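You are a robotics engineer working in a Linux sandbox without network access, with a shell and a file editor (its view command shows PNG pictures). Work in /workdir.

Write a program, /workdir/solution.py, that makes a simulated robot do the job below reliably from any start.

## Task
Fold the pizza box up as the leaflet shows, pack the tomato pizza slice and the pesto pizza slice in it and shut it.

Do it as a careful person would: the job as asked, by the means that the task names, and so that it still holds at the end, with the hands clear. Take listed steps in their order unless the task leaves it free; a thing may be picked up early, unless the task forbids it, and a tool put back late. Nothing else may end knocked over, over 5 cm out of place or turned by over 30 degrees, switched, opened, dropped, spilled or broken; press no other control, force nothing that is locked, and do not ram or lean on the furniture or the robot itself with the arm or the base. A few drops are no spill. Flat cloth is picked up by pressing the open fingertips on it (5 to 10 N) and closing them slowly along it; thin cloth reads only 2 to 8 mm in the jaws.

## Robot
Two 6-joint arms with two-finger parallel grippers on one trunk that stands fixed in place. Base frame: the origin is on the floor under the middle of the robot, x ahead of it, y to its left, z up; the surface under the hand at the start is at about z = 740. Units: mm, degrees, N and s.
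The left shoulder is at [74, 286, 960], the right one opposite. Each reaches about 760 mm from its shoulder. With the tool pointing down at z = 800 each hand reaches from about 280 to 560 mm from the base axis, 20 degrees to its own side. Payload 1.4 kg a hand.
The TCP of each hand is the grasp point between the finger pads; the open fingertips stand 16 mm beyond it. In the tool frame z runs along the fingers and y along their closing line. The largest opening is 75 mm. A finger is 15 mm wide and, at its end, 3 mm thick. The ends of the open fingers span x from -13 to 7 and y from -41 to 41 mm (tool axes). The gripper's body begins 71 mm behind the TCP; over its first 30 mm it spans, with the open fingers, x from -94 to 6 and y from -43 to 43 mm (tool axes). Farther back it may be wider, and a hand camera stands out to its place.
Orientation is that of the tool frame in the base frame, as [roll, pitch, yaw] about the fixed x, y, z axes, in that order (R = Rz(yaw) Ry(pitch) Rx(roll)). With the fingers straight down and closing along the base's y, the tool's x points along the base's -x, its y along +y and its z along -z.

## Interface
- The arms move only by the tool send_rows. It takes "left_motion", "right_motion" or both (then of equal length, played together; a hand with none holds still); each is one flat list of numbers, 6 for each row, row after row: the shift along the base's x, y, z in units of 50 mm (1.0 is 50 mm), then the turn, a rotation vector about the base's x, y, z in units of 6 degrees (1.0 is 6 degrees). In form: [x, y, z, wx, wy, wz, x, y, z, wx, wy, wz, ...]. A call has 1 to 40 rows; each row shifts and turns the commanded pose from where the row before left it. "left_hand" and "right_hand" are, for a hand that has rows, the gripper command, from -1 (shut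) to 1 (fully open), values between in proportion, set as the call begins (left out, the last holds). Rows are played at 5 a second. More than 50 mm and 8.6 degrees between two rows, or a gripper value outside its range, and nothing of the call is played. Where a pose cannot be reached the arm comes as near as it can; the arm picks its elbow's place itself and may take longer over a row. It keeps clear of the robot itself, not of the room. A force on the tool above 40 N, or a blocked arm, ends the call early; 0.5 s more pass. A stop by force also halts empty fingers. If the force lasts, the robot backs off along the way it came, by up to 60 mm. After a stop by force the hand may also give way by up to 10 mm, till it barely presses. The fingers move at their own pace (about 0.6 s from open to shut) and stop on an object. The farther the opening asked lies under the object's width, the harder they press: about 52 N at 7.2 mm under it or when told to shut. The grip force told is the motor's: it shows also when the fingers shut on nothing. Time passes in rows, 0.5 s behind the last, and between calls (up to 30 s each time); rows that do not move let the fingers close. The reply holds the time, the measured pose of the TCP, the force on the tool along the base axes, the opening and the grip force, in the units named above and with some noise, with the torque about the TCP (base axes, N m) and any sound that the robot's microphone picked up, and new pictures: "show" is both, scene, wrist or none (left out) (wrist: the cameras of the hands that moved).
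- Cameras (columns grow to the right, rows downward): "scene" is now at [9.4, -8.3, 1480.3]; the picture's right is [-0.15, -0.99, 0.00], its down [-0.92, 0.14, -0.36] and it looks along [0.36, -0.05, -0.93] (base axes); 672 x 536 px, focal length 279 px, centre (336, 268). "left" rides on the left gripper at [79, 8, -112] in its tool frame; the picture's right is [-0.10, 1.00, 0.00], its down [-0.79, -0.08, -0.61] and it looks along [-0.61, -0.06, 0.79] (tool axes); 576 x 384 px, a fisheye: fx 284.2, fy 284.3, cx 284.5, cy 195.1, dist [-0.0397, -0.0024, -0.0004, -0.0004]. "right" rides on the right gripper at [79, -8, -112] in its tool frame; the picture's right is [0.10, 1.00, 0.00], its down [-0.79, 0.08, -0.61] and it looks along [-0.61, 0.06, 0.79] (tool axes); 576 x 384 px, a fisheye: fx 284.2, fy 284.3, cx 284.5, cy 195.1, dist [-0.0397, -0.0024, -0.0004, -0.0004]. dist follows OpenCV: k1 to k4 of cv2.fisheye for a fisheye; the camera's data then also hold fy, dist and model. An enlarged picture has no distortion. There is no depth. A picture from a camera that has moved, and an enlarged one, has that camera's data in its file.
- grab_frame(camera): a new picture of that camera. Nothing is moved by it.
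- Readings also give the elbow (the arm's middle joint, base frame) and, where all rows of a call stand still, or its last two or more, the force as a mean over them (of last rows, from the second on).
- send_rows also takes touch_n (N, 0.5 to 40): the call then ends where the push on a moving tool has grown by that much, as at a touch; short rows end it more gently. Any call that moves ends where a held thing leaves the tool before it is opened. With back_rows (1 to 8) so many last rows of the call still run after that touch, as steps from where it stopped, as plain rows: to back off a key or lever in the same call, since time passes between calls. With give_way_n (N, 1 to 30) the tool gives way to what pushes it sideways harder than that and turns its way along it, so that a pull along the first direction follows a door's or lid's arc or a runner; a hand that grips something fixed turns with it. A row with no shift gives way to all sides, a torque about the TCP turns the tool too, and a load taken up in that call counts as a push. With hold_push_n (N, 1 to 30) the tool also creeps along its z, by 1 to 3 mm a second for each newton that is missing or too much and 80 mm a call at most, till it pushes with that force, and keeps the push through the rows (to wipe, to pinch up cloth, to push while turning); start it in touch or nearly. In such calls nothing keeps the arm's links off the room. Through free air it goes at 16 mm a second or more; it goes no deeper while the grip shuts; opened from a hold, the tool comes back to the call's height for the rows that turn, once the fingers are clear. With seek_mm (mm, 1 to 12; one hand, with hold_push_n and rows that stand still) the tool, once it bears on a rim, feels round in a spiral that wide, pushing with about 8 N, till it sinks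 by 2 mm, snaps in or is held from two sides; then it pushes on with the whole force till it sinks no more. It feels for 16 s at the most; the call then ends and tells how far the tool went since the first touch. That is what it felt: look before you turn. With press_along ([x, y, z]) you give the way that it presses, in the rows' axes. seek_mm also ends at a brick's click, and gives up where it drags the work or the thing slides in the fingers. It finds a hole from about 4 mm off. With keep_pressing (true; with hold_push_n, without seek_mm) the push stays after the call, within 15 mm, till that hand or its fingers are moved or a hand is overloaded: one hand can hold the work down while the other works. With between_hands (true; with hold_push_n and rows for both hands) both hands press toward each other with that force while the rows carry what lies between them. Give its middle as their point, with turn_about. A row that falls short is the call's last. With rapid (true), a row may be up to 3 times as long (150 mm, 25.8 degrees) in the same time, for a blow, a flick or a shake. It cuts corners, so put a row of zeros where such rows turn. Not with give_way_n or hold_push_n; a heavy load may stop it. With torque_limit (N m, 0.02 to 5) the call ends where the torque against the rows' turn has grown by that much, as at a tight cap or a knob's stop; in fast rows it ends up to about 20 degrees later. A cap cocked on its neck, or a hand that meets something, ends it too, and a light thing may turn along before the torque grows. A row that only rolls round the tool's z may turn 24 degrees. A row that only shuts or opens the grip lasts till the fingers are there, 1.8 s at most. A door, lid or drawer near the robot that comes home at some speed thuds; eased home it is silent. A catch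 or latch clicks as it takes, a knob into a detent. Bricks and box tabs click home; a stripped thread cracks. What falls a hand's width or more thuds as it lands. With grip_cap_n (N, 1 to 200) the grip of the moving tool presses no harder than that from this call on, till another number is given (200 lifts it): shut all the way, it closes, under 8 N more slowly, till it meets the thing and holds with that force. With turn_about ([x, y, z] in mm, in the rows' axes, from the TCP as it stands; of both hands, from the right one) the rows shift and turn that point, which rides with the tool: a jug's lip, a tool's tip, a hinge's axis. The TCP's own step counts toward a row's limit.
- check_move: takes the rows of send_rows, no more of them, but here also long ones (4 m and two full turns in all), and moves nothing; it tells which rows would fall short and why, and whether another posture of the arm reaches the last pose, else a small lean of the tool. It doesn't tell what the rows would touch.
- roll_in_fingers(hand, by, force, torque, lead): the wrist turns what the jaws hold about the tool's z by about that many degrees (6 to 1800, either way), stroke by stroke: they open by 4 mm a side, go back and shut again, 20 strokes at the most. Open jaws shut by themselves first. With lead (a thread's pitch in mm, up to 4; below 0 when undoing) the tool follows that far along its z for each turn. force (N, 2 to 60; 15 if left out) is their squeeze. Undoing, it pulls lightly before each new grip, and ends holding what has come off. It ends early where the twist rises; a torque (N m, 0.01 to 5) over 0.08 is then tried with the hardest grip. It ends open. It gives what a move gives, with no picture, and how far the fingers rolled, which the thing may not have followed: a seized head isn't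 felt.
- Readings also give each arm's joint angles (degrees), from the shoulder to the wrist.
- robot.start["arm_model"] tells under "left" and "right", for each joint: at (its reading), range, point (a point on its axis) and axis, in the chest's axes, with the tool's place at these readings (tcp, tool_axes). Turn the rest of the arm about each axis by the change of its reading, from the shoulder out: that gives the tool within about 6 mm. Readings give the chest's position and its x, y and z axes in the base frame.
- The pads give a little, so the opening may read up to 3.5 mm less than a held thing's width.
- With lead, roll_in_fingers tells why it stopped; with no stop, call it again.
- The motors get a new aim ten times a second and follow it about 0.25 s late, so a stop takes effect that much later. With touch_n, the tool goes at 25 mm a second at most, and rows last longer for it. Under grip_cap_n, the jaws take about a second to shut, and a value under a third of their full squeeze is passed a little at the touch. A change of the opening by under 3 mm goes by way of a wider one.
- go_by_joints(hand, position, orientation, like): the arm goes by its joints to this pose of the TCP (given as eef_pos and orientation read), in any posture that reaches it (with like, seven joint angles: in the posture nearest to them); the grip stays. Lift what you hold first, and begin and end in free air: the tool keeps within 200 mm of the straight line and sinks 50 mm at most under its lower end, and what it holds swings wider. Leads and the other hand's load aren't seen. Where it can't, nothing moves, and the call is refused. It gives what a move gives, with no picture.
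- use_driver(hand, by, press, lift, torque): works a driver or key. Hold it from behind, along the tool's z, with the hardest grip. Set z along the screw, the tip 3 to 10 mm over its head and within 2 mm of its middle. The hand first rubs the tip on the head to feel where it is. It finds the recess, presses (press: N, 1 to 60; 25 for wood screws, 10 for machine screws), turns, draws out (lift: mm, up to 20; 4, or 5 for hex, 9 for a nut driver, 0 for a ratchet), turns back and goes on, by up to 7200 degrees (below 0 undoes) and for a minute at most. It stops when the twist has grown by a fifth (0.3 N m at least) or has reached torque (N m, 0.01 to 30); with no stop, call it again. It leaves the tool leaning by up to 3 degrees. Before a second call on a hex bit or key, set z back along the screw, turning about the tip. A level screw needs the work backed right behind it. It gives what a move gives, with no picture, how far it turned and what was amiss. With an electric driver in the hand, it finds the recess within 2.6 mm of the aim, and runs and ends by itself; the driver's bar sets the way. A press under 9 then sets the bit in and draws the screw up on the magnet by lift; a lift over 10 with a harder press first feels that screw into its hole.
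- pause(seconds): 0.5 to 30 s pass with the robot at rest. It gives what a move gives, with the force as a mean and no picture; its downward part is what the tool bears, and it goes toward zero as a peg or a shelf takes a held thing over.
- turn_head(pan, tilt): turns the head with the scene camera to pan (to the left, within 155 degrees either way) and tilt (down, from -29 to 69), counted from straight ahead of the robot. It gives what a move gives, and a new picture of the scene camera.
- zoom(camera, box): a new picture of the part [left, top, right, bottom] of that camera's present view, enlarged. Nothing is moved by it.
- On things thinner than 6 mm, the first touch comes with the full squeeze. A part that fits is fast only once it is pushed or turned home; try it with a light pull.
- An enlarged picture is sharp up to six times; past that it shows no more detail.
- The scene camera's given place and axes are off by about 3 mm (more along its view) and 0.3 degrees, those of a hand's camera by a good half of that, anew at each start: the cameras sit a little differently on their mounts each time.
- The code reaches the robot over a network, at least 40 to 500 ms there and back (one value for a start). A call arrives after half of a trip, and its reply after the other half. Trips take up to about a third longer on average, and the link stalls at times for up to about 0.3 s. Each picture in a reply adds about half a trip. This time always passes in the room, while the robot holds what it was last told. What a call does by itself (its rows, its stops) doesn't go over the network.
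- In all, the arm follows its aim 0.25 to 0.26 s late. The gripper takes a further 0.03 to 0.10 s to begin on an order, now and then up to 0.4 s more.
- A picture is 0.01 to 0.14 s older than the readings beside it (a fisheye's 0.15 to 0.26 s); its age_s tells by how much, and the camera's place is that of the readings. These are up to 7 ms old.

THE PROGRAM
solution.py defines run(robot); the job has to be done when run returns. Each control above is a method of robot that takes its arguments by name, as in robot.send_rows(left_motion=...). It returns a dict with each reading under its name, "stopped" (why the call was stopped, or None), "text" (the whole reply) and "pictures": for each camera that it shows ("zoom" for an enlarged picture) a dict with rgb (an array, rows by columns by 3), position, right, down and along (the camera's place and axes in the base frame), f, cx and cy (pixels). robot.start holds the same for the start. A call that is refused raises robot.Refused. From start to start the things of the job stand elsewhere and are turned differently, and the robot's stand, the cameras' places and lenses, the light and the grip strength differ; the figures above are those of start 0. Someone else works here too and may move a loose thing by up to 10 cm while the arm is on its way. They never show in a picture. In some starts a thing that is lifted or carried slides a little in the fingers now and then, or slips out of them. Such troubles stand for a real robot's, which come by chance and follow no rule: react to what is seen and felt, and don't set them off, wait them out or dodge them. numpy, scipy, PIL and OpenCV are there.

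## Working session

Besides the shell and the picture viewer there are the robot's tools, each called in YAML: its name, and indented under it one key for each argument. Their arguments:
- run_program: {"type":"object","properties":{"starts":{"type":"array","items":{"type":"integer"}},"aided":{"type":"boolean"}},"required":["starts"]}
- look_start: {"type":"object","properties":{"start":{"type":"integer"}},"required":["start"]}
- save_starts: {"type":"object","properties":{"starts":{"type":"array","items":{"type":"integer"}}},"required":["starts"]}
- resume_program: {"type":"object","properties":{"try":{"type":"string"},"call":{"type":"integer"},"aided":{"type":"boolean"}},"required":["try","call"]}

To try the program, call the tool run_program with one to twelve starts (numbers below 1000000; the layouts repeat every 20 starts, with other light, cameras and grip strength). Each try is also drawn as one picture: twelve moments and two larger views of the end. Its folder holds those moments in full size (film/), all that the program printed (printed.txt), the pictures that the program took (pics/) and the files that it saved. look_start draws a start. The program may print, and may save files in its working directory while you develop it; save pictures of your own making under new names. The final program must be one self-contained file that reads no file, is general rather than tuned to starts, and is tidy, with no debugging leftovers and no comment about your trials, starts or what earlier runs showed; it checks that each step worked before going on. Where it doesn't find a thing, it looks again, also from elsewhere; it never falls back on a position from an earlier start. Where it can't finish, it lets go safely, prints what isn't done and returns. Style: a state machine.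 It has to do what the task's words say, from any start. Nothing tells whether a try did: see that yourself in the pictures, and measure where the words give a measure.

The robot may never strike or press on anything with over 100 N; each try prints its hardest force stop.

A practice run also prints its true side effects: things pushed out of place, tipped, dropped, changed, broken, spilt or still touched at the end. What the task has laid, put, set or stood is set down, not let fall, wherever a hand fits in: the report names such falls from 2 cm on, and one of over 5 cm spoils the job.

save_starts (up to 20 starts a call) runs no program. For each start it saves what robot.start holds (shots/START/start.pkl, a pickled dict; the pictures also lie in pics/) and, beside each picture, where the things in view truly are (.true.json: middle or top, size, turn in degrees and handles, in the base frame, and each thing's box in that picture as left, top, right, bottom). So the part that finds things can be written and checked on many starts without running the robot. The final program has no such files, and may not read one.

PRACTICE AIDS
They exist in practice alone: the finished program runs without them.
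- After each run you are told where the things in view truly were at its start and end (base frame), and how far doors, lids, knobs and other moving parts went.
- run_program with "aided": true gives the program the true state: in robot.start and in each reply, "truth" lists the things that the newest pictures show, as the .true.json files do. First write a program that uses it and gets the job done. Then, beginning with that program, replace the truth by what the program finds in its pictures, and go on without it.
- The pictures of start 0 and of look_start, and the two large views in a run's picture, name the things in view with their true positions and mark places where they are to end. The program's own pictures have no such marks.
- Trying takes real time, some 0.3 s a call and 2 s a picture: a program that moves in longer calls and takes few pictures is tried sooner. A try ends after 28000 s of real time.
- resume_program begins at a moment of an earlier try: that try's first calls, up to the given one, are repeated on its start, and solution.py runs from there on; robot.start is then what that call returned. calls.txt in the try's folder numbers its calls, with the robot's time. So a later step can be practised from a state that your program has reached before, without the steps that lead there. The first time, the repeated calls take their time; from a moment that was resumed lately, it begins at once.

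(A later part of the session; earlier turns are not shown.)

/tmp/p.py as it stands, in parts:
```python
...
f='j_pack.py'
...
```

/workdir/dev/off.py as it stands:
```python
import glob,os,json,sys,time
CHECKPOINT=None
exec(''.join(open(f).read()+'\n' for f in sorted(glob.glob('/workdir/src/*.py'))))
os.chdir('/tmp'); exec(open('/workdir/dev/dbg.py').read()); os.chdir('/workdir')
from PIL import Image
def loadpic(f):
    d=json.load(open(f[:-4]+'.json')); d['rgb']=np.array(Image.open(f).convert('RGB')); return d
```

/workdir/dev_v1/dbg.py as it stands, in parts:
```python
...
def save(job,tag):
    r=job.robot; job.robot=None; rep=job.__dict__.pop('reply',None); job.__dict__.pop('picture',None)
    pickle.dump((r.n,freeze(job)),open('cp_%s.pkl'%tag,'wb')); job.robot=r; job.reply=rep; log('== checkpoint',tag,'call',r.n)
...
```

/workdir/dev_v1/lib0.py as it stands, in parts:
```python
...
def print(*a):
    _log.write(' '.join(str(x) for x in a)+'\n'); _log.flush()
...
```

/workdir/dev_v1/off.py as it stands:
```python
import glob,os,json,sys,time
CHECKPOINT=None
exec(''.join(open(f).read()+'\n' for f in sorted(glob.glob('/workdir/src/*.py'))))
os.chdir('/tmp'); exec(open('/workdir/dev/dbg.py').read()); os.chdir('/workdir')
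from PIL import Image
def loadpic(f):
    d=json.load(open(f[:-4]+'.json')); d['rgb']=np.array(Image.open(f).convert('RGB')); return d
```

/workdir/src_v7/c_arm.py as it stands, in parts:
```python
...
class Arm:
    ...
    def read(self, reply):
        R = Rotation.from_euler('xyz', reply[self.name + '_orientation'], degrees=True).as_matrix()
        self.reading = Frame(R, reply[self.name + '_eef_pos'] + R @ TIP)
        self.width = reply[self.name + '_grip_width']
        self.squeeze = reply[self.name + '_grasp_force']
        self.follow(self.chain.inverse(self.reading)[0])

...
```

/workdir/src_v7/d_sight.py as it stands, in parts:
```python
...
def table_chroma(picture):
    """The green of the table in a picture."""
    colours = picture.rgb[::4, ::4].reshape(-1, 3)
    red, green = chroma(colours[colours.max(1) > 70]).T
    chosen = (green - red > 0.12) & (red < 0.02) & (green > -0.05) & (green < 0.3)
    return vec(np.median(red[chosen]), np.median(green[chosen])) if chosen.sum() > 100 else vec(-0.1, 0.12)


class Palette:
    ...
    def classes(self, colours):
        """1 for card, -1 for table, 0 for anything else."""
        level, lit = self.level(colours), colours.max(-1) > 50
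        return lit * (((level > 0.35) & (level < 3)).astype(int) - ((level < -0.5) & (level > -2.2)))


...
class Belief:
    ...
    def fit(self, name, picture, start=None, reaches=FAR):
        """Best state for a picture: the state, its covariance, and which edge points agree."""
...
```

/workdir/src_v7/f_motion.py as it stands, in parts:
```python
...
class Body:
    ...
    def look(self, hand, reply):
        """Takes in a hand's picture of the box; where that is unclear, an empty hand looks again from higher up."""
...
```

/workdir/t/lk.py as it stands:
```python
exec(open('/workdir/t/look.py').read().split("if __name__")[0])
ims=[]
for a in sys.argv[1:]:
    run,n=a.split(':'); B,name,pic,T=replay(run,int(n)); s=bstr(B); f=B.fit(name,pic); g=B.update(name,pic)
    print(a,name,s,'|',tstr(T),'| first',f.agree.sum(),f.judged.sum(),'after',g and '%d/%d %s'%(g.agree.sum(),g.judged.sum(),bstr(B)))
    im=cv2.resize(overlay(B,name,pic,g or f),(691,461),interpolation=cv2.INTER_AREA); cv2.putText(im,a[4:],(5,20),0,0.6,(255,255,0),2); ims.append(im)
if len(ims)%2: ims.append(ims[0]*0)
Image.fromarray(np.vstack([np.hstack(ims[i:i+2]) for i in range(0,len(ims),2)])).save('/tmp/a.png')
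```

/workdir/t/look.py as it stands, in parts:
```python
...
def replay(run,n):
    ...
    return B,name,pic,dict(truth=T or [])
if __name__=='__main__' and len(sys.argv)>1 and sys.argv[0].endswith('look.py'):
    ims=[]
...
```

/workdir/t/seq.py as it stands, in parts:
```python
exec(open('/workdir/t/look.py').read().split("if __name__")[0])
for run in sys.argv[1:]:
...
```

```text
truly, at the start (base frame, mm): pizza box middle [401.0, 150.0, 741.0], turned -3.0 degrees; tomato pizza slice middle [472.0, -193.0, 763.0], turned 101.0 degrees; pizza box inside top [401.0, 151.0, 743.0], turned -3.0 degrees; pesto pizza slice middle [373.0, -207.0, 763.0], turned 94.0 degrees; pizza box left side middle [301.0, 156.0, 741.0], turned to 0.0 degrees (shut 90.0, open 0.0); pizza box left front ear middle [295.0, 50.0, 741.0], turned to 0.0 degrees (shut 90.0, open 0.0); pizza box front wall middle [395.0, 45.0, 741.0], turned to -0.0 degrees (shut 90.0, open 0.0); pizza box wall top middle [393.0, 23.0, 741.0], turned to 0.0 degrees (shut 90.0, open 0.0); pizza box inner wall middle [392.0, 1.0, 741.0], turned to 0.0 degrees (shut 90.0, open 0.0); pizza box left back ear middle [307.0, 260.0, 741.0], turned to 0.0 degrees (shut 90.0, open 0.0); pizza box back wall middle [407.0, 255.0, 741.0], turned to -0.0 degrees (shut 90.0, open 0.0); pizza box right side middle [501.0, 144.0, 741.0], turned to 0.0 degrees (shut 90.0, open 0.0); pizza box right front ear middle [494.0, 38.0, 741.0], turned to 0.0 degrees (shut 90.0, open 0.0); pizza box right back ear middle [507.0, 248.0, 741.0], turned to 0.0 degrees (shut 90.0, open 0.0); pizza box left lid wing middle [322.0, 363.0, 741.0], turned to 0.0 degrees (shut 90.0, open 0.0); pizza box lid middle [413.0, 355.0, 741.0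], turned to 0.0 degrees (shut 90.0, open 0.0)
truly, at the end (base frame, mm): pizza box middle [349.0, 103.0, 741.0], turned 3.0 degrees; tomato pizza slice middle [311.0, 104.0, 754.0], turned 92.0 degrees; pizza box inside top [348.0, 105.0, 743.0], turned 3.0 degrees; pesto pizza slice middle [387.0, 107.0, 754.0], turned 92.0 degrees; beaker ring middle [307.0, -739.0, 748.0], turned -82.0 degrees; slim beaker middle [450.0, -690.0, 796.0], turned -90.0 degrees; pizza box left back ear middle [284.0, 184.0, 760.0], turned to 89.2 degrees (shut 90.0, open 0.0); pizza box back wall middle [345.0, 191.0, 760.0], turned to 86.5 degrees (shut 90.0, open 0.0); pizza box right back ear middle [405.0, 189.0, 760.0], turned to 89.2 degrees (shut 90.0, open 0.0); serving board middle [423.0, -200.0, 746.0], turned 98.0 degrees; spacer tube middle [480.0, -800.0, 790.0], turned -90.0 degrees
truly, parts that move: pizza box left side turns from 90 (shut) to 0 (open) degrees: 0 at the start, 0 to 147.6 on the way, 89.5 at the end; pizza box left front ear turns from 90 (shut) to 0 (open) degrees: 0 at the start, -27.8 to 149.8 on the way, 89.5 at the end; pizza box front wall turns from 90 (shut) to 0 (open) degrees: -0 at the start, -0 to 90.7 on the way, 89.3 at the end; pizza box wall top turns from 90 (shut) to 0 (open) degrees: 0 at the start, 0 to 98.3 on the way, 81.5 at the end; pizza box inner wall turns from 90 (shut) to 0 (open) degrees: 0 at the start, -0.1 to 111.5 on the way, 97.5 at the end; pizza box left back ear turns from 90 (shut) to 0 (open) degrees: 0 at the start, -27.8 to 147.3 on the way, 89.2 at the end; pizza box back wall turns from 90 (shut) to 0 (open) degrees: -0 at the start, -0.6 to 90.7 on the way, 86.5 at the end; pizza box right side turns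 from 90 (shut) to 0 (open) degrees: 0 at the start, 0 to 150.3 on the way, 89.9 at the end

start 59: the program ran to its end; ended at 1098 s after 315 calls; force stops 0; side effects: pizza inner is still touched; picture: runs/079_start59/film.png
truly, at the start (base frame, mm): pizza box middle [341.0, 104.0, 741.0], turned -22.0 degrees; tomato pizza slice middle [489.0, -169.0, 763.0], turned -129.0 degrees; pizza box inside top [342.0, 105.0, 743.0], turned -22.0 degrees; pesto pizza slice middle [563.0, -236.0, 763.0], turned -136.0 degrees; pizza box left side middle [248.0, 142.0, 741.0], turned to 0.0 degrees (shut 90.0, open 0.0); pizza box back wall middle [381.0, 201.0, 741.0], turned to -0.0 degrees (shut 90.0, open 0.0); pizza box left back ear middle [289.0, 238.0, 741.0], turned to 0.0 degrees (shut 90.0, open 0.0); pizza box front wall middle [301.0, 6.0, 741.0], turned to -0.0 degrees (shut 90.0, open 0.0); pizza box left front ear middle [208.0, 44.0, 741.0], turned to 0.0 degrees (shut 90.0, open 0.0); pizza box right side middle [433.0, 66.0, 741.0], turned to 0.0 degrees (shut 90.0, open 0.0); pizza box wall top middle [292.0, -14.0, 741.0], turned to 0.0 degrees (shut 90.0, open 0.0); pizza box inner wall middle [284.0, -34.0, 741.0], turned to 0.0 degrees (shut 90.0, open 0.0); pizza box right back ear middle [473.0, 162.0, 741.0], turned to 0.0 degrees (shut 90.0, open 0.0); pizza box right front ear middle [393.0, -32.0, 741.0], turned to 0.0 degrees (shut 90.0, open 0.0); pizza box lid middle [419.0, 293.0, 741.0], turned to 0.0 degrees (shut 90.0, open 0.0); pizza box left lid wing middle [336.0, 331.0, 741.0], turned to 0.0 degrees (shut 90.0, open 0.0)
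truly, at the end (base frame, mm): pizza box middle [257.0, 70.0, 742.0], turned -52.0 degrees; tomato pizza slice middle [489.0, -169.0, 763.0], turned -129.0 degrees; pizza box inside top [259.0, 71.0, 743.0], turned -52.0 degrees; pesto pizza slice middle [563.0, -236.0, 763.0], turned -136.0 degrees; pizza box left back ear middle [293.0, 181.0, 760.0], turned to 49.6 degrees (shut 90.0, open 0.0); pizza box back wall middle [340.0, 135.0, 742.0], turned to -0.1 degrees (shut 90.0, open 0.0); pizza box left side middle [207.0, 134.0, 760.0], turned to 89.6 degrees (shut 90.0, open 0.0); pizza box right back ear middle [393.0, 66.0, 760.0], turned to -11.7 degrees (shut 90.0, open 0.0); pizza box lid middle [419.0, 196.0, 741.0], turned to 0.1 degrees (shut 90.0, open 0.0); pizza box left lid wing middle [365.0, 270.0, 742.0], turned to 0.3 degrees (shut 90.0, open 0.0); pizza box right side middle [308.0, 5.0, 760.0], turned to 87.0 degrees (shut 90.0, open 0.0); pizza box right lid wing middle [477.0, 127.0, 742.0], turned to 0.3 degrees (shut 90.0, open 0.0); pizza box lid flap middle [494.0, 255.0, 742.0], turned to 0.1 degrees (shut 90.0, open 0.0); pizza box front wall middle [174.0, 5.0, 742.0], turned to 0.8 degrees (shut 90.0, open 0.0); pizza box right front ear middle [228.0, -64.0, 760.0], turned to -11.7 degrees (shut 90.0, open 0.0); pizza box wall top middle [157.0, -9.0, 742.0], turned to 0.5 degrees (shut 90.0, open 0.0)
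truly, parts that move: pizza box left side turns from 90 (shut) to 0 (open) degrees: 0 at the start, 0 to 161.2 on the way, 89.6 at the end; pizza box back wall turns from 90 (shut) to 0 (open) degrees: -0 at the start, -11.5 to 3.4 on the way, -0.1 at the end; pizza box left back ear turns from 90 (shut) to 0 (open) degrees: 0 at the start, -75.5 to 98.8 on the way, 49.6 at the end; pizza box front wall turns from 90 (shut) to 0 (open) degrees: -0 at the start, -0.1 to 2.4 on the way, 0.8 at the end; pizza box left front ear turns from 90 (shut) to 0 (open) degrees: 0 at the start, -75 to 0.5 on the way, -42.1 at the end; pizza box right side turns from 90 (shut) to 0 (open) degrees: 0 at the start, 0 to 146.2 on the way, 87 at the end; pizza box wall top turns from 90 (shut) to 0 (open) degrees: 0 at the start, 0 to 0.8 on the way, 0.5 at the end; pizza box inner wall turns from 90 (shut) to 0 (open) degrees: 0 at the start, 0 to 0.4 on the way, 0.4 at the end
ears: the left camera does not show the box as expected
ears: the back ear- is not in the fingers
ears: the back ear- is not in the fingers
ears: the back ear- is not in the fingers
ears: the back ear- is not in the fingers
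ears: the back ear- is not in the fingers
ears: the left camera does not show the box as expected
Not done: the ears are not folded in; the front wall is not rolled in with its tabs home; the wings and the flap of the lid are not folded; the back wall is not up; the slices are not both packed; the lid is not shut.

start 53: the program ran to its end; ended at 1594 s after 603 calls; force stops 2, the hardest at 40 N; side effects: none; picture: runs/079_start53/film.png
truly, at the start (base frame, mm): pizza box middle [392.0, 174.0, 741.0], turned 14.0 degrees; tomato pizza slice middle [507.0, -149.0, 763.0], turned 128.0 degrees; pizza box inside top [392.0, 176.0, 743.0], turned 14.0 degrees; pesto pizza slice middle [425.0, -206.0, 763.0], turned 121.0 degrees; pizza box left side middle [295.0, 150.0, 741.0], turned to 0.0 degrees (shut 90.0, open 0.0); pizza box left back ear middle [270.0, 251.0, 741.0], turned to 0.0 degrees (shut 90.0, open 0.0); pizza box left front ear middle [321.0, 47.0, 741.0], turned to 0.0 degrees (shut 90.0, open 0.0); pizza box back wall middle [367.0, 276.0, 741.0], turned to -0.0 degrees (shut 90.0, open 0.0); pizza box front wall middle [417.0, 72.0, 741.0], turned to -0.0 degrees (shut 90.0, open 0.0); pizza box wall top middle [423.0, 50.0, 741.0], turned to 0.0 degrees (shut 90.0, open 0.0); pizza box inner wall middle [428.0, 30.0, 741.0], turned to 0.0 degrees (shut 90.0, open 0.0); pizza box right side middle [489.0, 198.0, 741.0], turned to 0.0 degrees (shut 90.0, open 0.0); pizza box left lid wing middle [254.0, 354.0, 741.0], turned to 0.0 degrees (shut 90.0, open 0.0); pizza box right back ear middle [464.0, 299.0, 741.0], turned to 0.0 degrees (shut 90.0, open 0.0); pizza box lid middle [343.0, 373.0, 741.0], turned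 to 0.0 degrees (shut 90.0, open 0.0); pizza box right front ear middle [515.0, 95.0, 741.0], turned to 0.0 degrees (shut 90.0, open 0.0)
truly, at the end (base frame, mm): pizza box middle [341.0, 101.0, 741.0], turned -2.0 degrees; tomato pizza slice middle [306.0, 104.0, 754.0], turned -92.0 degrees; pizza box inside top [341.0, 103.0, 743.0], turned -2.0 degrees; pesto pizza slice middle [378.0, 110.0, 754.0], turned -93.0 degrees; beaker ring middle [357.0, -739.0, 748.0], turned -82.0 degrees; slim beaker middle [500.0, -690.0, 796.0], turned -90.0 degrees; pizza box left back ear middle [284.0, 186.0, 760.0], turned to 89.2 degrees (shut 90.0, open 0.0); pizza box back wall middle [344.0, 189.0, 760.0], turned to 86.6 degrees (shut 90.0, open 0.0); pizza box right back ear middle [404.0, 183.0, 760.0], turned to 89.2 degrees (shut 90.0, open 0.0); pizza box left lid wing middle [264.0, 109.0, 761.0], turned to 89.4 degrees (shut 90.0, open 0.0)
truly, parts that move: pizza box left side turns from 90 (shut) to 0 (open) degrees: 0 at the start, 0 to 155.7 on the way, 90.1 at the end; pizza box left back ear turns from 90 (shut) to 0 (open) degrees: 0 at the start, -56.6 to 148 on the way, 89.2 at the end; pizza box left front ear turns from 90 (shut) to 0 (open) degrees: 0 at the start, -56.1 to 149.6 on the way, 89.5 at the end; pizza box back wall turns from 90 (shut) to 0 (open) degrees: -0 at the start, -0.9 to 90.7 on the way, 86.6 at the end; pizza box front wall turns from 90 (shut) to 0 (open) degrees: -0 at the start, -0.1 to 90.7 on the way, 89.3 at the end; pizza box wall top turns from 90 (shut) to 0 (open) degrees: 0 at the start, 0 to 98.4 on the way, 81.1 at the end; pizza box inner wall turns from 90 (shut) to 0 (open) degrees: 0 at the start, -0.1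 to 110.4 on the way, 97.7 at the end; pizza box right side turns from 90 (shut) to 0 (open) degrees: 0 at the start, 0 to 146.2 on the way, 89.5 at the end
```

```bash
cd /workdir; sh ST 079; W=170 sh L 079_start40 | sed -n 3,32p;  W=170 sh L 079_start59 | sed -n 3,30p
```

```text
27:  |side+r 7 24 36 36 84 |side-l 13 30 84 91 |side+l 85 97 |topl 6 9 10 13 14 14 16 |wing-l 0 10 32 92 |wing+l 0 5 16 35 95 |flapl 23 62
33:  |side-l 0 2 9 18 29 74 84 84 86 |side+l 0 0 1 5 13 17 23 25 67 82 86 |topl 6 7 10 11 11 12 11 |wing-l 0 0 0 0 1 0 0 0 1 0 1 1 1 1 1 2 2 2 3 9 9 11 12 13 18 35 88 |wing+l 0 0 1 1 1 1 14 23 |wing-l 88 |wing+l 59 96 |flapl 18 36 59
40:  |side+l 7 19 30 85 90 |side-l 12 28 83 87 97 97 97 97 97 97
41:  |side-l 12 27 84 89 |side+l 12 26 |side-l 92 |side+l 68 89 |topl 6 9 10 12 |wing-l 0 3 13 23 40 71 91 |wing+l 4 7 14 22 33 65 103 |flapl 14 19 21 52
43:  |side+l 1 6 17 29 67 80 86 |side-l 11 26 82 84 87 |topl 6 9 11 13 14 16 |wing-l 0 0 1 0 0 0 0 0 0 0 0 0 0 0 0 0 0 0 0 2 4 4 22 86 |wing+l 0 5 4 17 34 68 97 |flapl 8 27 60
45:  |side-l 0 9 18 22 29 33 84 85 |side+l 13 24 69 87 |topl 5 9 11 12 13 14 15 |wing-l 0 6 15 90 |wing+l 0 1 2 11 22 39 82 97 |flapl 20 58
49:  |side+l 12 26 84 89 |side-l 12 23 37 85 88 97 97 |topl 7 9 10 12 14 |wing-l 1 1 0 0 0 0 0 0 0 0 0 1 1 0 0 0 0 0 0 1 0 0 0 1 0 0 0 0 1 11 32 89 |wing+l 13 33 78 97 |flapl 15 52
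51:  |side+l 12 26 36 86 90 |side-l 12 28 83 91 |topl 6 9 10 11 13 |wing-l 0 0 0 12 26 92 |wing+l 4 20 -99 |flapl 21 57
53:  |side-l 12 22 28 81 85 92 |side+l 12 27 84 87 |topl 4 7 8 10 11 |wing-l 1 0 1 1 0 4 13 36 94 |wing+l 7 21 74 -99 |flapl 10 48 61
56:  |side-l 11 27 42 86 90 |side+l 14 30 81 88 |topl 5 9 12 14 14 |wing-l 7 25 91 |wing+l 1 1 2 11 28 -99 |flapl 20 57
57:  |side-l 9 10 24 30 67 84 88 |side+l 13 23 24 31 81 90 |topl 7 10 12 |wing-l 0 0 1 0 0 2 6 21 21 27 69 80 96 |wing+l 16 37 -99 |flapl 17 57
59:  |side+l 7 16 29 77 84 87 |side-l 0 10 20 31 84 86 97 |side+l 87 |side-l 97
17 side+ (left, 1, 0) 0->3 true 7 [283 38 27] d(-2,1,-1) 
28 side+ (left, 1, 0) 3->17 true 19 [286 38 28] d(-2,-1,0) 
39 side+ (left, 1, 0) 17->30 true 30 [287 37 28] d(-0,-2,-0) 
54 side+ (left, 1, 0) 30->85 true 85 bent 160 [282 37 27] d(-1,-1,-1) 
62 shift [282 37 27] goal [345. 100.] 0 -> [344 103 0]
78 side+ (left, 1, 0) 85->91 true 90 bent 160 [335 101 -1] d(-2,-0,-0) 
84 shift [335 101 -1] goal [360. 100.] 0 -> [358 104 0]
95 side- (left, -1, -10) 0->9 true 12 [352 104 -1] d(-5,1,-1) 
106 side- (left, -1, -10) 9->29 true 28 [347 105 -1] d(-8,2,0) 
121 side- (left, -1, 0) 29->85 true 83 bent 160 [353 104 -1] d(-4,-0,-0) 
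137 side- (left, -1, 0) 85->87 true 87 bent 160 [363 102 -1] d(4,-2,0) 
153 side- (left, -1, 0) 87->94 true 97 bent 170 [366 102 -1] d(7,-2,0) be- 1/-44
153 == side_walls t=459 T(359,104,0,-1,0) side+=89 side-=97 d(7,-2,0) be- 1/-44
156 TROUBLE in ears [ears:1936, fold_ear:1465] the back ear- is not in the fingers
160 == recover t=476 T(376,102,1,2,0) d(-13,2,-4) be- 1/-35 side- 94/81
162 == survey t=481 T(376,102,1,2,0) d(-1,-3,0) be- 1/-35
165 == calibrate t=502 T(376,102,1,2,0) d(-0,-2,-0) be- 2/-35
181 side- (left, -1, 0) 79->95 true 97 bent 160 [380 100 2] d(2,-3,0) be- 1/-44
181 == side_walls t=559 T(378,103,0,2,0) side+=89 side-=97 d(2,-3,0) be- 1/-44
184 TROUBLE in ears [ears:1936, fold_ear:1465] the back ear- is not in the fingers
188 == recover t=576 T(378,103,0,3,0) d(1,-2,-1) be- 2/-41 side- 94/84
190 == survey t=582 T(378,103,0,3,0) d(0,-2,-1) be- 2/-41
193 == calibrate t=602 T(378,103,0,3,0) d(1,-3,-1) be- 2/-41
209 side- (left, -1, 0) 81->95 true 97 bent 160 [385 101 2] d(4,-3,-1) be- 1/-44
209 == side_walls t=659 T(381,104,0,3,0) side+=89 side-=97 d(4,-3,-1) be- 1/-44
212 TROUBLE in ears [ears:1936, fold_ear:1465] the back ear- is not in the fingers
216 == recover t=676 T(402,102,1,6,0) d(-18,-1,-4) be- 1/-38 side- 94/81
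218 == survey t=682 T(402,102,1,6,0) d(0,-2,-1) be- 1/-38
221 == calibrate t=703 T(402,102,1,6,0) d(0,-3,-1) be- 2/-38 side- 94/81
221 == side_walls t=703 T(402,102,1,6,0) side+=89 side-=81 d(0,-3,-1) be- 2/-38 side- 94/81
16 side+ (left, 1, 10) 0->5 true 7 [341 101 -22] d(-2,-2,-0) 
27 side+ (left, 1, 10) 5->15 true 16 [336 103 -23] d(-3,-2,-1) 
38 side+ (left, 1, 10) 15->26 true 29 [336 105 -22] d(-3,-0,-0) 
 NOTE 48 stopped in row 6 (left hand): the arm was blocked (hand on something outside)
51 side+ (left, 1, 10) 26->78 true 77 [303 117 -27] d(3,-6,1) 
58 shift [303 117 -27] goal [345. 100.] 0 -> [346 102 0]
74 side+ (left, 1, 0) 78->84 true 84 bent 160 [335 106 -2] d(2,0,0) 
90 side+ (left, 1, 0) 84->88 true 87 bent 170 [317 107 -3] d(2,-1,1) 
96 shift [317 107 -3] goal [360. 100.] 0 -> [364 101 -1]
106 side- (left, -1, 0) 0->-4 true 0 [355 103 -1] d(-3,0,0) 
121 side- (left, -1, -10) -4->3 true 10 [359 104 0] d(-3,-0,1) side- 3/10
132 side- (left, -1, -10) 3->18 true 20 [358 104 0] d(-4,-1,0) 
143 side- (left, -1, 0) 18->31 true 31 [360 104 0] d(-6,-1,0) 
158 side- (left, -1, 0) 31->82 true 84 bent 160 [372 106 0] d(-2,1,0) 
174 side- (left, -1, 0) 82->87 true 86 bent 160 [375 107 0] d(-2,2,-1) 
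190 side- (left, -1, 0) 87->94 true 97 bent 170 [385 106 2] d(2,1,-0) be- 1/-43
190 == side_walls t=588 T(383,105,0,2,0) side+=86 side-=97 d(2,1,-0) be- 1/-43
200 TROUBLE in ears [ears:1936, fold_ear:1472, look:1110] the left camera does not show the box as expected
200 == recover t=639 T(240,86,1,-77,0) d(143,20,79) be- 87/29
202 == survey t=649 T(240,86,1,-77,0) d(-2,1,-0) be- 87/29
206 == calibrate t=679 T(240,86,1,-77,0) d(-1,-1,0) be- 87/29
212 shift [239 85 -77] goal [345. 100.] 0 -> [345 103 0]
229 side+ (left, 1, 0) 87->90 true 87 bent 160 [335 108 -1] d(0,4,-0) be- 87/29
229 == side_walls t=771 T(335,104,1,-1,0) side+=87 side-=91 d(0,4,-0) be- 87/29
232 TROUBLE in ears [ears:1936, fold_ear:1465] the back ear- is not in the fingers
236 == recover t=786 T(335,104,1,-1,0) d(1,2,-0) be- 87/29
238 == survey t=793 T(335,104,1,-1,0) d(1,-2,-0) be- 86/29 side- 75/91
241 == calibrate t=814 T(335,104,1,-1,0) d(0,-2,-0) be- 86/29 side- 76/91
```

```bash
cd /workdir/t; ls ../runs/079_start40/look_15* ../runs/079_start59/look_{19,23}*; python3 lk.py 079_start40:154 079_start40:165 079_start59:191 079_start59:230
```

```text
../runs/079_start40/look_152.pkl
../runs/079_start40/look_153.pkl
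../runs/079_start40/look_154.pkl
../runs/079_start59/look_190.pkl
../runs/079_start59/look_191.pkl
../runs/079_start59/look_198.pkl
../runs/079_start59/look_199.pkl
../runs/079_start59/look_230.pkl
../runs/079_start59/look_238.pkl
../runs/079_start59/look_239.pkl
079_start40:154 left B(366,102,-0.9) be+=-26 fe+=-25 fe-=-43 side+=91 side-=94 | T(359,104,0,-1,0) be+=-25 be-=-44 fe-=-43 side+=89 side-=97 | first 138 142 after 138/143 B(363,104,-1.9) be+=-27 fe+=-25 fe-=-43 side+=91 side-=94
079_start40:165 left B(374,100,2.1) be+=-27 fe+=-25 fe-=-43 side+=90 side-=93 | T(376,102,1,2,0) be+=-25 be-=-35 fe+=-25 fe-=-43 side+=89 side-=81 | first 234 249 after 250/274 B(376,100,1.8) be+=-26 be-=2 fe+=-25 fe-=-43 side+=91 side-=79
079_start59:191 left B(385,106,1.9) be+=-9 fe+=-8 fe-=-43 side+=88 side-=94 | T(383,105,0,2,0) be+=-8 be-=-43 fe-=-43 side+=86 side-=97 | first 129 132 after 129/132 B(383,106,2.1) be+=-10 be-=2 fe+=-7 fe-=-42 side+=88 side-=94
079_start59:230 left B(335,108,-1.1) be+=-12 be-=87 fe+=-11 fe-=-44 side+=91 side-=92 | T(335,104,1,-1,0) be+=-12 be-=29 fe-=-42 side+=87 side-=91 | first 218 220 after 218/220 B(336,106,-1.1) be+=-13 be-=87 fe+=-11 fe-=-44 side+=91 side-=92
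```

View /tmp/a.png

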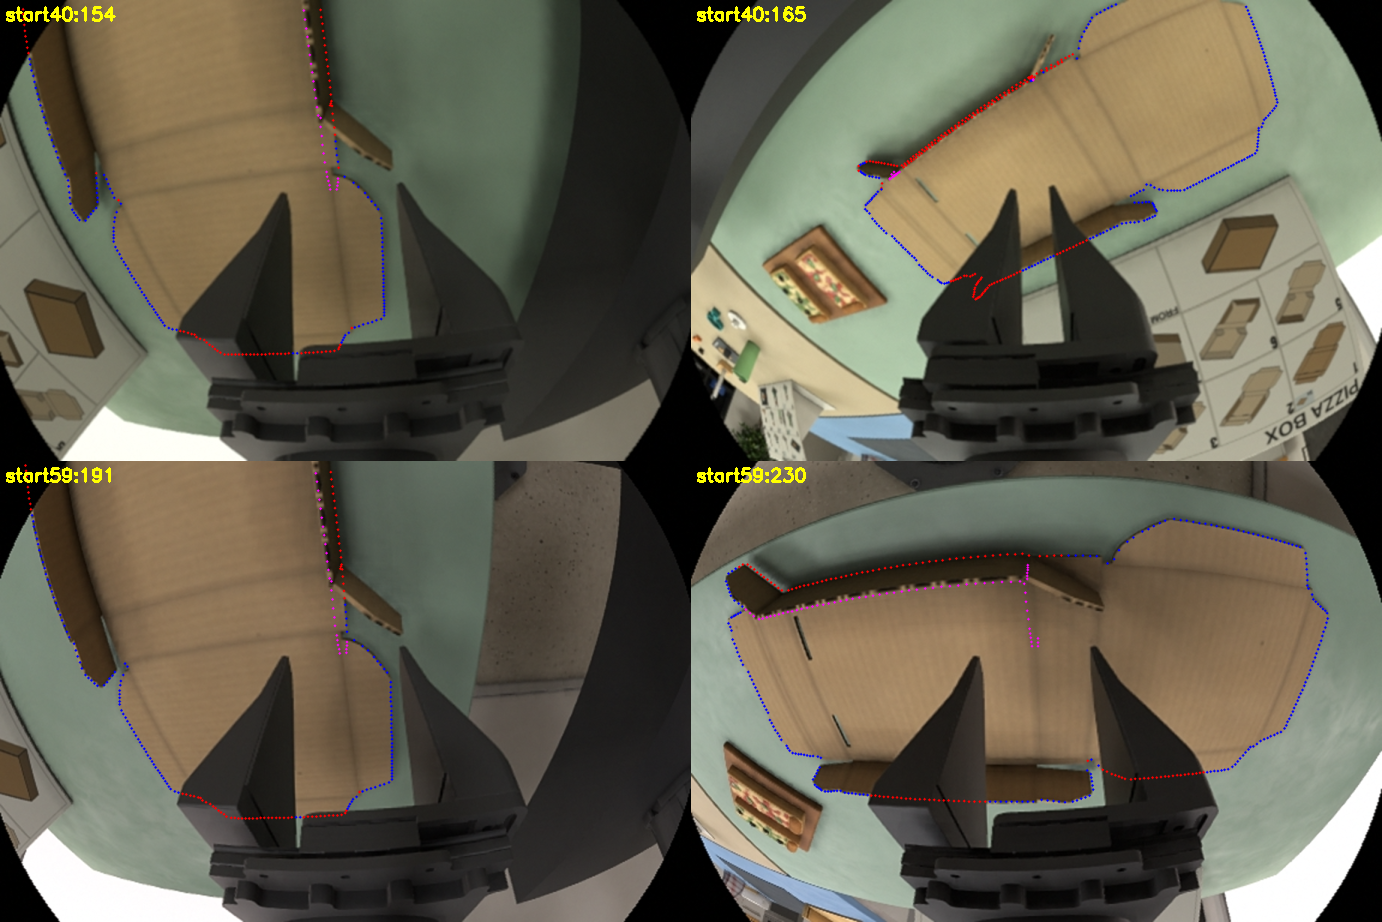

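```bash
cd /workdir; W=150 sh L 079_start27 | sed -n 3,32p; W=150 sh L 079_start45 | sed -n '/== ears/,/== front_wall/p' | tail -22; grep -h TROUBLE runs/079_start{41,43,33,49}/log.txt | cut -c1-170
```

```text
18 side+ (right, -1, -10) 0->9 true 7 [254 47 -23] d(0,-1,-0) 
29 side+ (right, -1, 0) 9->24 true 24 [254 48 -23] d(2,-1,0) 
41 side+ (right, -1, -10) 24->36 true 36 [249 51 -23] d(1,-0,-0) 
 NOTE 45 stopped in row 3 (right hand): the force on the tool passed its limit at 40 N 
48 side+ (right, -1, -10) 36->39 true 36 [246 51 -23] d(1,-0,1) 
64 side+ (right, -1, -10) 39->82 true 84 bent 160 [237 59 -26] d(-0,4,-2) 
69 TROUBLE in side_walls [shift_box:1229, approach:1120, look:1110] the left camera does not show the box as expected
69 == recover t=203 T(237,55,0,-24,0) d(-0,4,-2) 
71 == survey t=209 T(237,55,0,-24,0) d(2,-0,-0) 
74 == calibrate t=228 T(237,55,0,-24,0) d(1,-1,-1) 
77 TROUBLE in side_walls [shift_box:1229, approach:1120, look:1110] the left camera does not show the box as expected
77 == recover t=241 T(237,55,0,-24,0) d(1,-1,-1) 
79 == survey t=247 T(237,55,0,-24,0) d(1,-1,-1) 
82 == calibrate t=266 T(237,55,0,-24,0) d(1,-0,-1) side- 7/0
85 TROUBLE in side_walls [shift_box:1229, approach:1120, look:1110] the left camera does not show the box as expected
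85 == recover t=277 T(237,55,0,-24,0) d(1,-0,-1) side- 7/0
87 == survey t=283 T(237,55,0,-24,0) d(1,-1,-1) 
90 == calibrate t=302 T(237,55,0,-24,0) d(1,-0,-1) 
102 shift [238 55 -25] goal [345. 100.] 0 -> [340 95 -7]
114 side- (left, -1, -10) 4->8 true 13 [332 94 -7] d(-1,-1,-0) 
123 shift [332 94 -7] goal [345. 100.] 0 -> [343 100 -4]
135 side- (left, -1, -10) 8->30 true 30 [342 99 -4] d(-0,-1,-0) 
150 side- (left, -1, 0) 30->85 true 84 bent 160 [345 101 -4] d(1,1,-0) 
166 side- (left, -1, 0) 85->89 true 91 bent 160 [351 101 -3] d(6,1,1) 
172 shift [351 101 -3] goal [345. 100.] 0 -> [346 98 0]
188 side+ (left, 1, 0) 85->86 true 85 bent 160 [346 98 -1] d(8,2,1) 
204 side+ (left, 1, 0) 86->98 true 97 bent 170 [339 97 -2] d(7,1,-0) be+ -7/-44 fe+ -4/-44
204 == side_walls t=671 T(332,96,0,-2,0) side+=97 side-=90 d(7,1,-0) be+ -7/-44 fe+ -4/-44
210 shift [339 97 -2] goal [345. 160.] -10 -> [346 164 -11]
225 shift [341 165 -10] goal [345. 100.] 10 -> [343 101 10]
234 == ears t=752 T(340,149,1,-33,0) be+=85 be-=88 fe+=89 fe-=88 d(-0,8,2) 
245 top (left, -1, -10) 0->1 true 5 -1 [355 162 -35] d(3,8,1) 
256 top (left, -1, 0) 1->8 true 9 0 [356 178 -34] d(-3,9,1) inner 5/0 top 4/9
262 shift [356 178 -34] goal [330. 140.] -20 -> [327 138 -20]
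273 top (left, -1, -10) 8->9 true 11 -1 [330 137 -20] d(5,6,0) inner 4/-1
284 top (left, -1, -10) 9->11 true 12 -1 [341 139 -23] d(4,1,0) 
295 top (left, -1, -10) 11->12 true 13 -1 [355 144 -26] d(6,-1,0) 
306 top (left, -1, 0) 12->12 true 14 0 [360 152 -26] d(8,1,-0) 
317 top (left, -1, 0) 12->13 true 15 -1 [366 164 -26] d(8,2,-0) 
323 shift [366 164 -26] goal [345. 180.] -10 -> [343 180 -10]
351 TROUBLE in front_wall [front_wall:1945, roll_front:1511, check_front:1520] the front wall has not stayed rolled in
359 == recover t=1050 T(336,179,0,-10,0) d(-2,-0,1) inner 12/1 top 41/52
362 == survey t=1063 T(336,179,0,-10,0) d(2,-2,1) 
365 == calibrate t=1084 T(336,179,0,-10,0) d(2,-1,1) inner 7/1
371 shift [338 178 -9] goal [345. 120.] 0 -> [348 122 0]
399 TROUBLE in front_wall [front_wall:1945, roll_front:1511, check_front:1520] the front wall has not stayed rolled in
403 == recover t=1177 T(345,123,0,0,0) d(1,0,0) top 55/36
406 == survey t=1189 T(345,123,0,0,0) d(1,-1,0) 
409 == calibrate t=1209 T(345,123,0,0,0) d(1,-1,0) inner 38/60 top 55/36
 NOTE 441 heard: click, click
444 == front_wall t=1296 T(344,124,0,0,0) front=89 fe+=89 fe-=89 inner=98 top=81 d(3,-1,0) inner 89/98 top 89/81
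104 TROUBLE in side_walls ['look:1107', 'rise:1115', 'lift_off:1040'] the arm fell short of a pose
328 TROUBLE in front_wall ['front_wall:1945', 'roll_front:1500'] the arm stopped: stopped in row 8 (right hand): the force on the tool passed its limit at 40 N (the readi
420 TROUBLE in lid_edges ['stroke:1374', 'approach:1120', 'travel:1075'] the arm fell short of a pose
609 TROUBLE in lid_edges ['lid_edges:1950', 'fold:1345'] the wing- does not stay up
655 TROUBLE in lid_edges ['lid_edges:1950', 'fold:1345'] the wing- does not stay up
933 TROUBLE in lid_edges ['stroke:1374', 'approach:1120', 'look:1110'] the left camera does not show the box as expected
156 TROUBLE in ears ['ears:1936', 'fold_ear:1465'] the back ear- is not in the fingers
529 TROUBLE in lid_edges ['lid_edges:1950', 'fold:1345'] the wing- does not stay up
721 TROUBLE in lid_edges ['lid_edges:1950', 'fold:1345'] the wing- does not stay up
```

```bash
cd /workdir/t; sh ../V ../runs/079_start27 1 2 >/dev/null 2>&1; cd ..; sh V 079_start27 64 102 side | cut -c1-110 | grep -v "let_go\|views"; cd t; python3 lk.py 079_start27:67 079_start27:68 079_start27:69 079_start27:76
```

```text
64 travel r[-2 -22 189] w74.5 g0 F[0 0 1] W0 T(237,55,0,-24,0) side+=84
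 LOOK right 155/155 d(-0,4,-2)
65 travel T(237,55,0,-24,0)
66 anchor T(237,55,0,-24,0)
67 travel l[-2 19 54] w75.0 g0 F[0 -1 -1] W0 T(237,55,0,-24,0) side+=84
 LOOK left None d(-0,4,-2)
68 rise l[-3 17 106] w75.0 g0 F[0 0 1] W0 T(237,55,0,-24,0) side+=84
 LOOK left None d(-0,4,-2)
69 rise l[-3 16 156] w75.0 g0 F[0 0 1] W0 T(237,55,0,-24,0) side+=84
 LOOK left None d(-0,4,-2)
70 travel T(237,55,0,-24,0)
 LOOK scene 215/215 d(2,-0,-0)
72 travel r[-5 -20 188] w74.5 g0 F[0 0 0] W1 T(237,55,0,-24,0) side+=84
 LOOK right 146/146 d(1,-1,-1)
73 travel T(237,55,0,-24,0)
74 travel l[-1 49 189] w75.0 g0 F[0 0 0] W1 T(237,55,0,-24,0) side+=84
 LOOK left 52/66 d(1,-1,-1)
75 travel l[-2 20 54] w75.0 g0 F[0 0 -1] W0 T(237,55,0,-24,0) side+=84
 LOOK left None d(1,-1,-1)
76 rise l[-1 21 105] w75.0 g0 F[0 1 2] W0 T(237,55,0,-24,0) side+=84
 LOOK left None d(1,-1,-1)
77 rise l[-1 21 155] w75.0 g0 F[0 0 1] W1 T(237,55,0,-24,0) side+=84
 LOOK left None d(1,-1,-1)
78 travel T(237,55,0,-24,0)
 LOOK scene 213/214 d(1,-1,-1)
80 travel r[-4 -19 188] w74.5 g0 F[0 0 0] W0 T(237,55,0,-24,0) side+=84
 LOOK right 156/156 d(1,-0,-1) side- 7/0
81 travel T(237,55,0,-24,0)
82 travel l[-3 50 186] w75.0 g0 F[0 0 0] W0 T(237,55,0,-24,0) side+=84
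 LOOK left 52/62 d(1,-0,-1) side- 7/0
83 travel l[-1 21 51] w75.0 g0 F[0 0 0] W1 T(237,55,0,-24,0) side+=84
 LOOK left None d(1,-0,-1) side- 7/0
84 rise l[0 21 104] w75.0 g0 F[0 0 2] W0 T(237,55,0,-24,0) side+=84
 LOOK left None d(1,-0,-1) side- 7/0
85 rise l[1 22 154] w75.0 g0 F[0 0 2] W0 T(237,55,0,-24,0) side+=84
 LOOK left None d(1,-0,-1) side- 7/0
86 travel T(237,55,0,-24,0)
 LOOK scene 215/215 d(1,-1,-1)
88 travel r[-4 -20 189] w74.5 g0 F[0 0 0] W0 T(237,55,0,-24,0) side+=84
 LOOK right 159/159 d(1,-0,-1)
89 travel T(237,55,0,-24,0)
90 travel l[-1 49 188] w75.0 g0 F[0 0 0] W1 T(237,55,0,-24,0) side+=84
 LOOK left 52/66 d(1,-0,-1)
91 travel l[-2 21 51] w75.0 g0 F[0 0 -1] W0 T(237,55,0,-24,0) side+=84
 LOOK left None d(1,-0,-1)
92 rise l[-1 21 105] w75.0 g0 F[0 0 1] W0 T(237,55,0,-24,0) side+=84
 LOOK left None d(1,-0,-1)
93 rise l[0 21 155] w75.0 g0 F[0 0 1] W1 T(237,55,0,-24,0) side+=84
 LOOK left 127/132 d(1,-1,-1)
94 shift_box l[-3 21 50] w75.0 g0 F[0 -1 -1] W1 T(237,55,0,-24,0) side+=84
95 press_down l[-1 22 11] w75.0 g0 F[0 -1 -2] W1 T(237,55,0,-24,0) side+=84
96 press_down l[-5 25 0] w75.0 g0 F[-3 0 -14] W19 T(237,55,0,-24,0) side+=84
97 drag l[68 112 -2] w74.9 g0 F[2 5 -13] W16 T(337,95,0,-7,0) side+=84
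98 drag l[68 110 -1] w74.8 g0 F[2 4 -15] W17 T(337,95,0,-7,0) side+=84
99 drag l[68 110 0] w74.8 g0 F[1 4 -16] W21 T(337,95,0,-7,0) side+=84
100 drag l[69 110 1] w74.9 g0 F[2 2 -17] W19 T(337,95,0,-7,0) side+=84
101 drag l[65 110 -1] w74.9 g0 F[-3 0 -15] W17 T(337,95,0,-7,0) side+=84
102 rise l[-1 28 106] w74.9 g0 F[0 0 1] W0 T(337,95,0,-7,0) side+=84
 LOOK left 148/155 d(3,0,0)
 ARRANGE 'left', -1, -10) at [339.9 95.3 -6.8] 25.7s
079_start27:67 left B(237,59,-25.7) side+=83 | T(237,55,0,-24,0) side+=84 | first 38 88 after None
079_start27:68 left B(237,59,-25.7) side+=83 | T(237,55,0,-24,0) side+=84 | first 40 117 after None
079_start27:69 left B(237,59,-25.7) side+=83 | T(237,55,0,-24,0) side+=84 | first 42 110 after None
079_start27:76 left B(238,54,-24.6) side+=85 side-=2 | T(237,55,0,-24,0) side+=84 | first 20 111 after None
```

View /tmp/a.png

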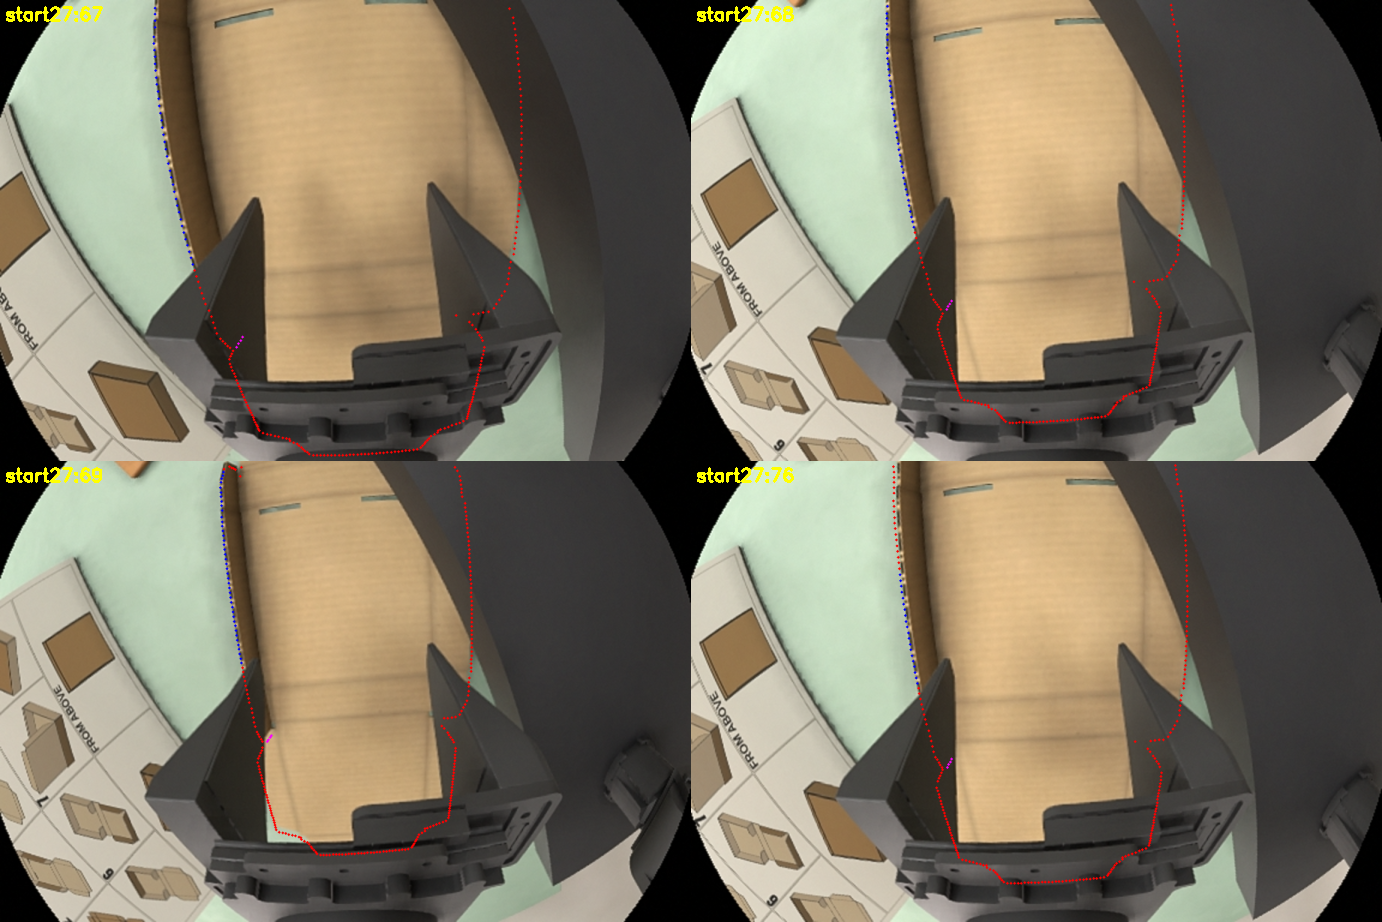

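```bash
cd /workdir/t; cat > /tmp/x2.py <<'E'
exec(open('/workdir/t/look.py').read().split("if __name__")[0])
ims=[]
for a in sys.argv[1:]:
    run,n=a.split(':'); B,name,pic,T=replay(run,int(n)); p=B.palettes[name]; print(a,p.__dict__,table_chroma(pic),end=' '); f=B.fit(name,pic); print(p.__dict__,f.agree.sum(),f.judged.sum())
    k=p.classes(pic.rgb); im=pic.data['rgb'].copy(); im[k==1]=(255,160,0); im[k==-1]=(0,200,0); ims.append(im)
    print(pic.rgb[100,500],pic.rgb[250,160],pic.rgb[60,80],pic.rgb[100,280])
Image.fromarray(np.hstack(ims)).save('/tmp/a.png')
E
python3 /tmp/x2.py 079_start27:68 079_start27:93
```

```text
079_start27:68 {'table': 0.03527545928955078, 'card': 0.26468801498413086} [-0.1  0.1] {'table': 0.03516387939453125, 'card': 0.26111412048339844} 40 117
[61.8 60.7 60.9] [71.8 71.1 66.4] [208.5 231.2 203.7] [231.6 195.9 144.6]
079_start27:93 {'table': 0.032834529876708984, 'card': 0.2625126838684082} [-0.1  0.1] {'table': -0.08881878852844238, 'card': 0.16640567779541016} 125 132
[57.1 56.  56. ] [59.  58.4 53.2] [193.  215.3 188.7] [221.3 186.6 136.4]
```

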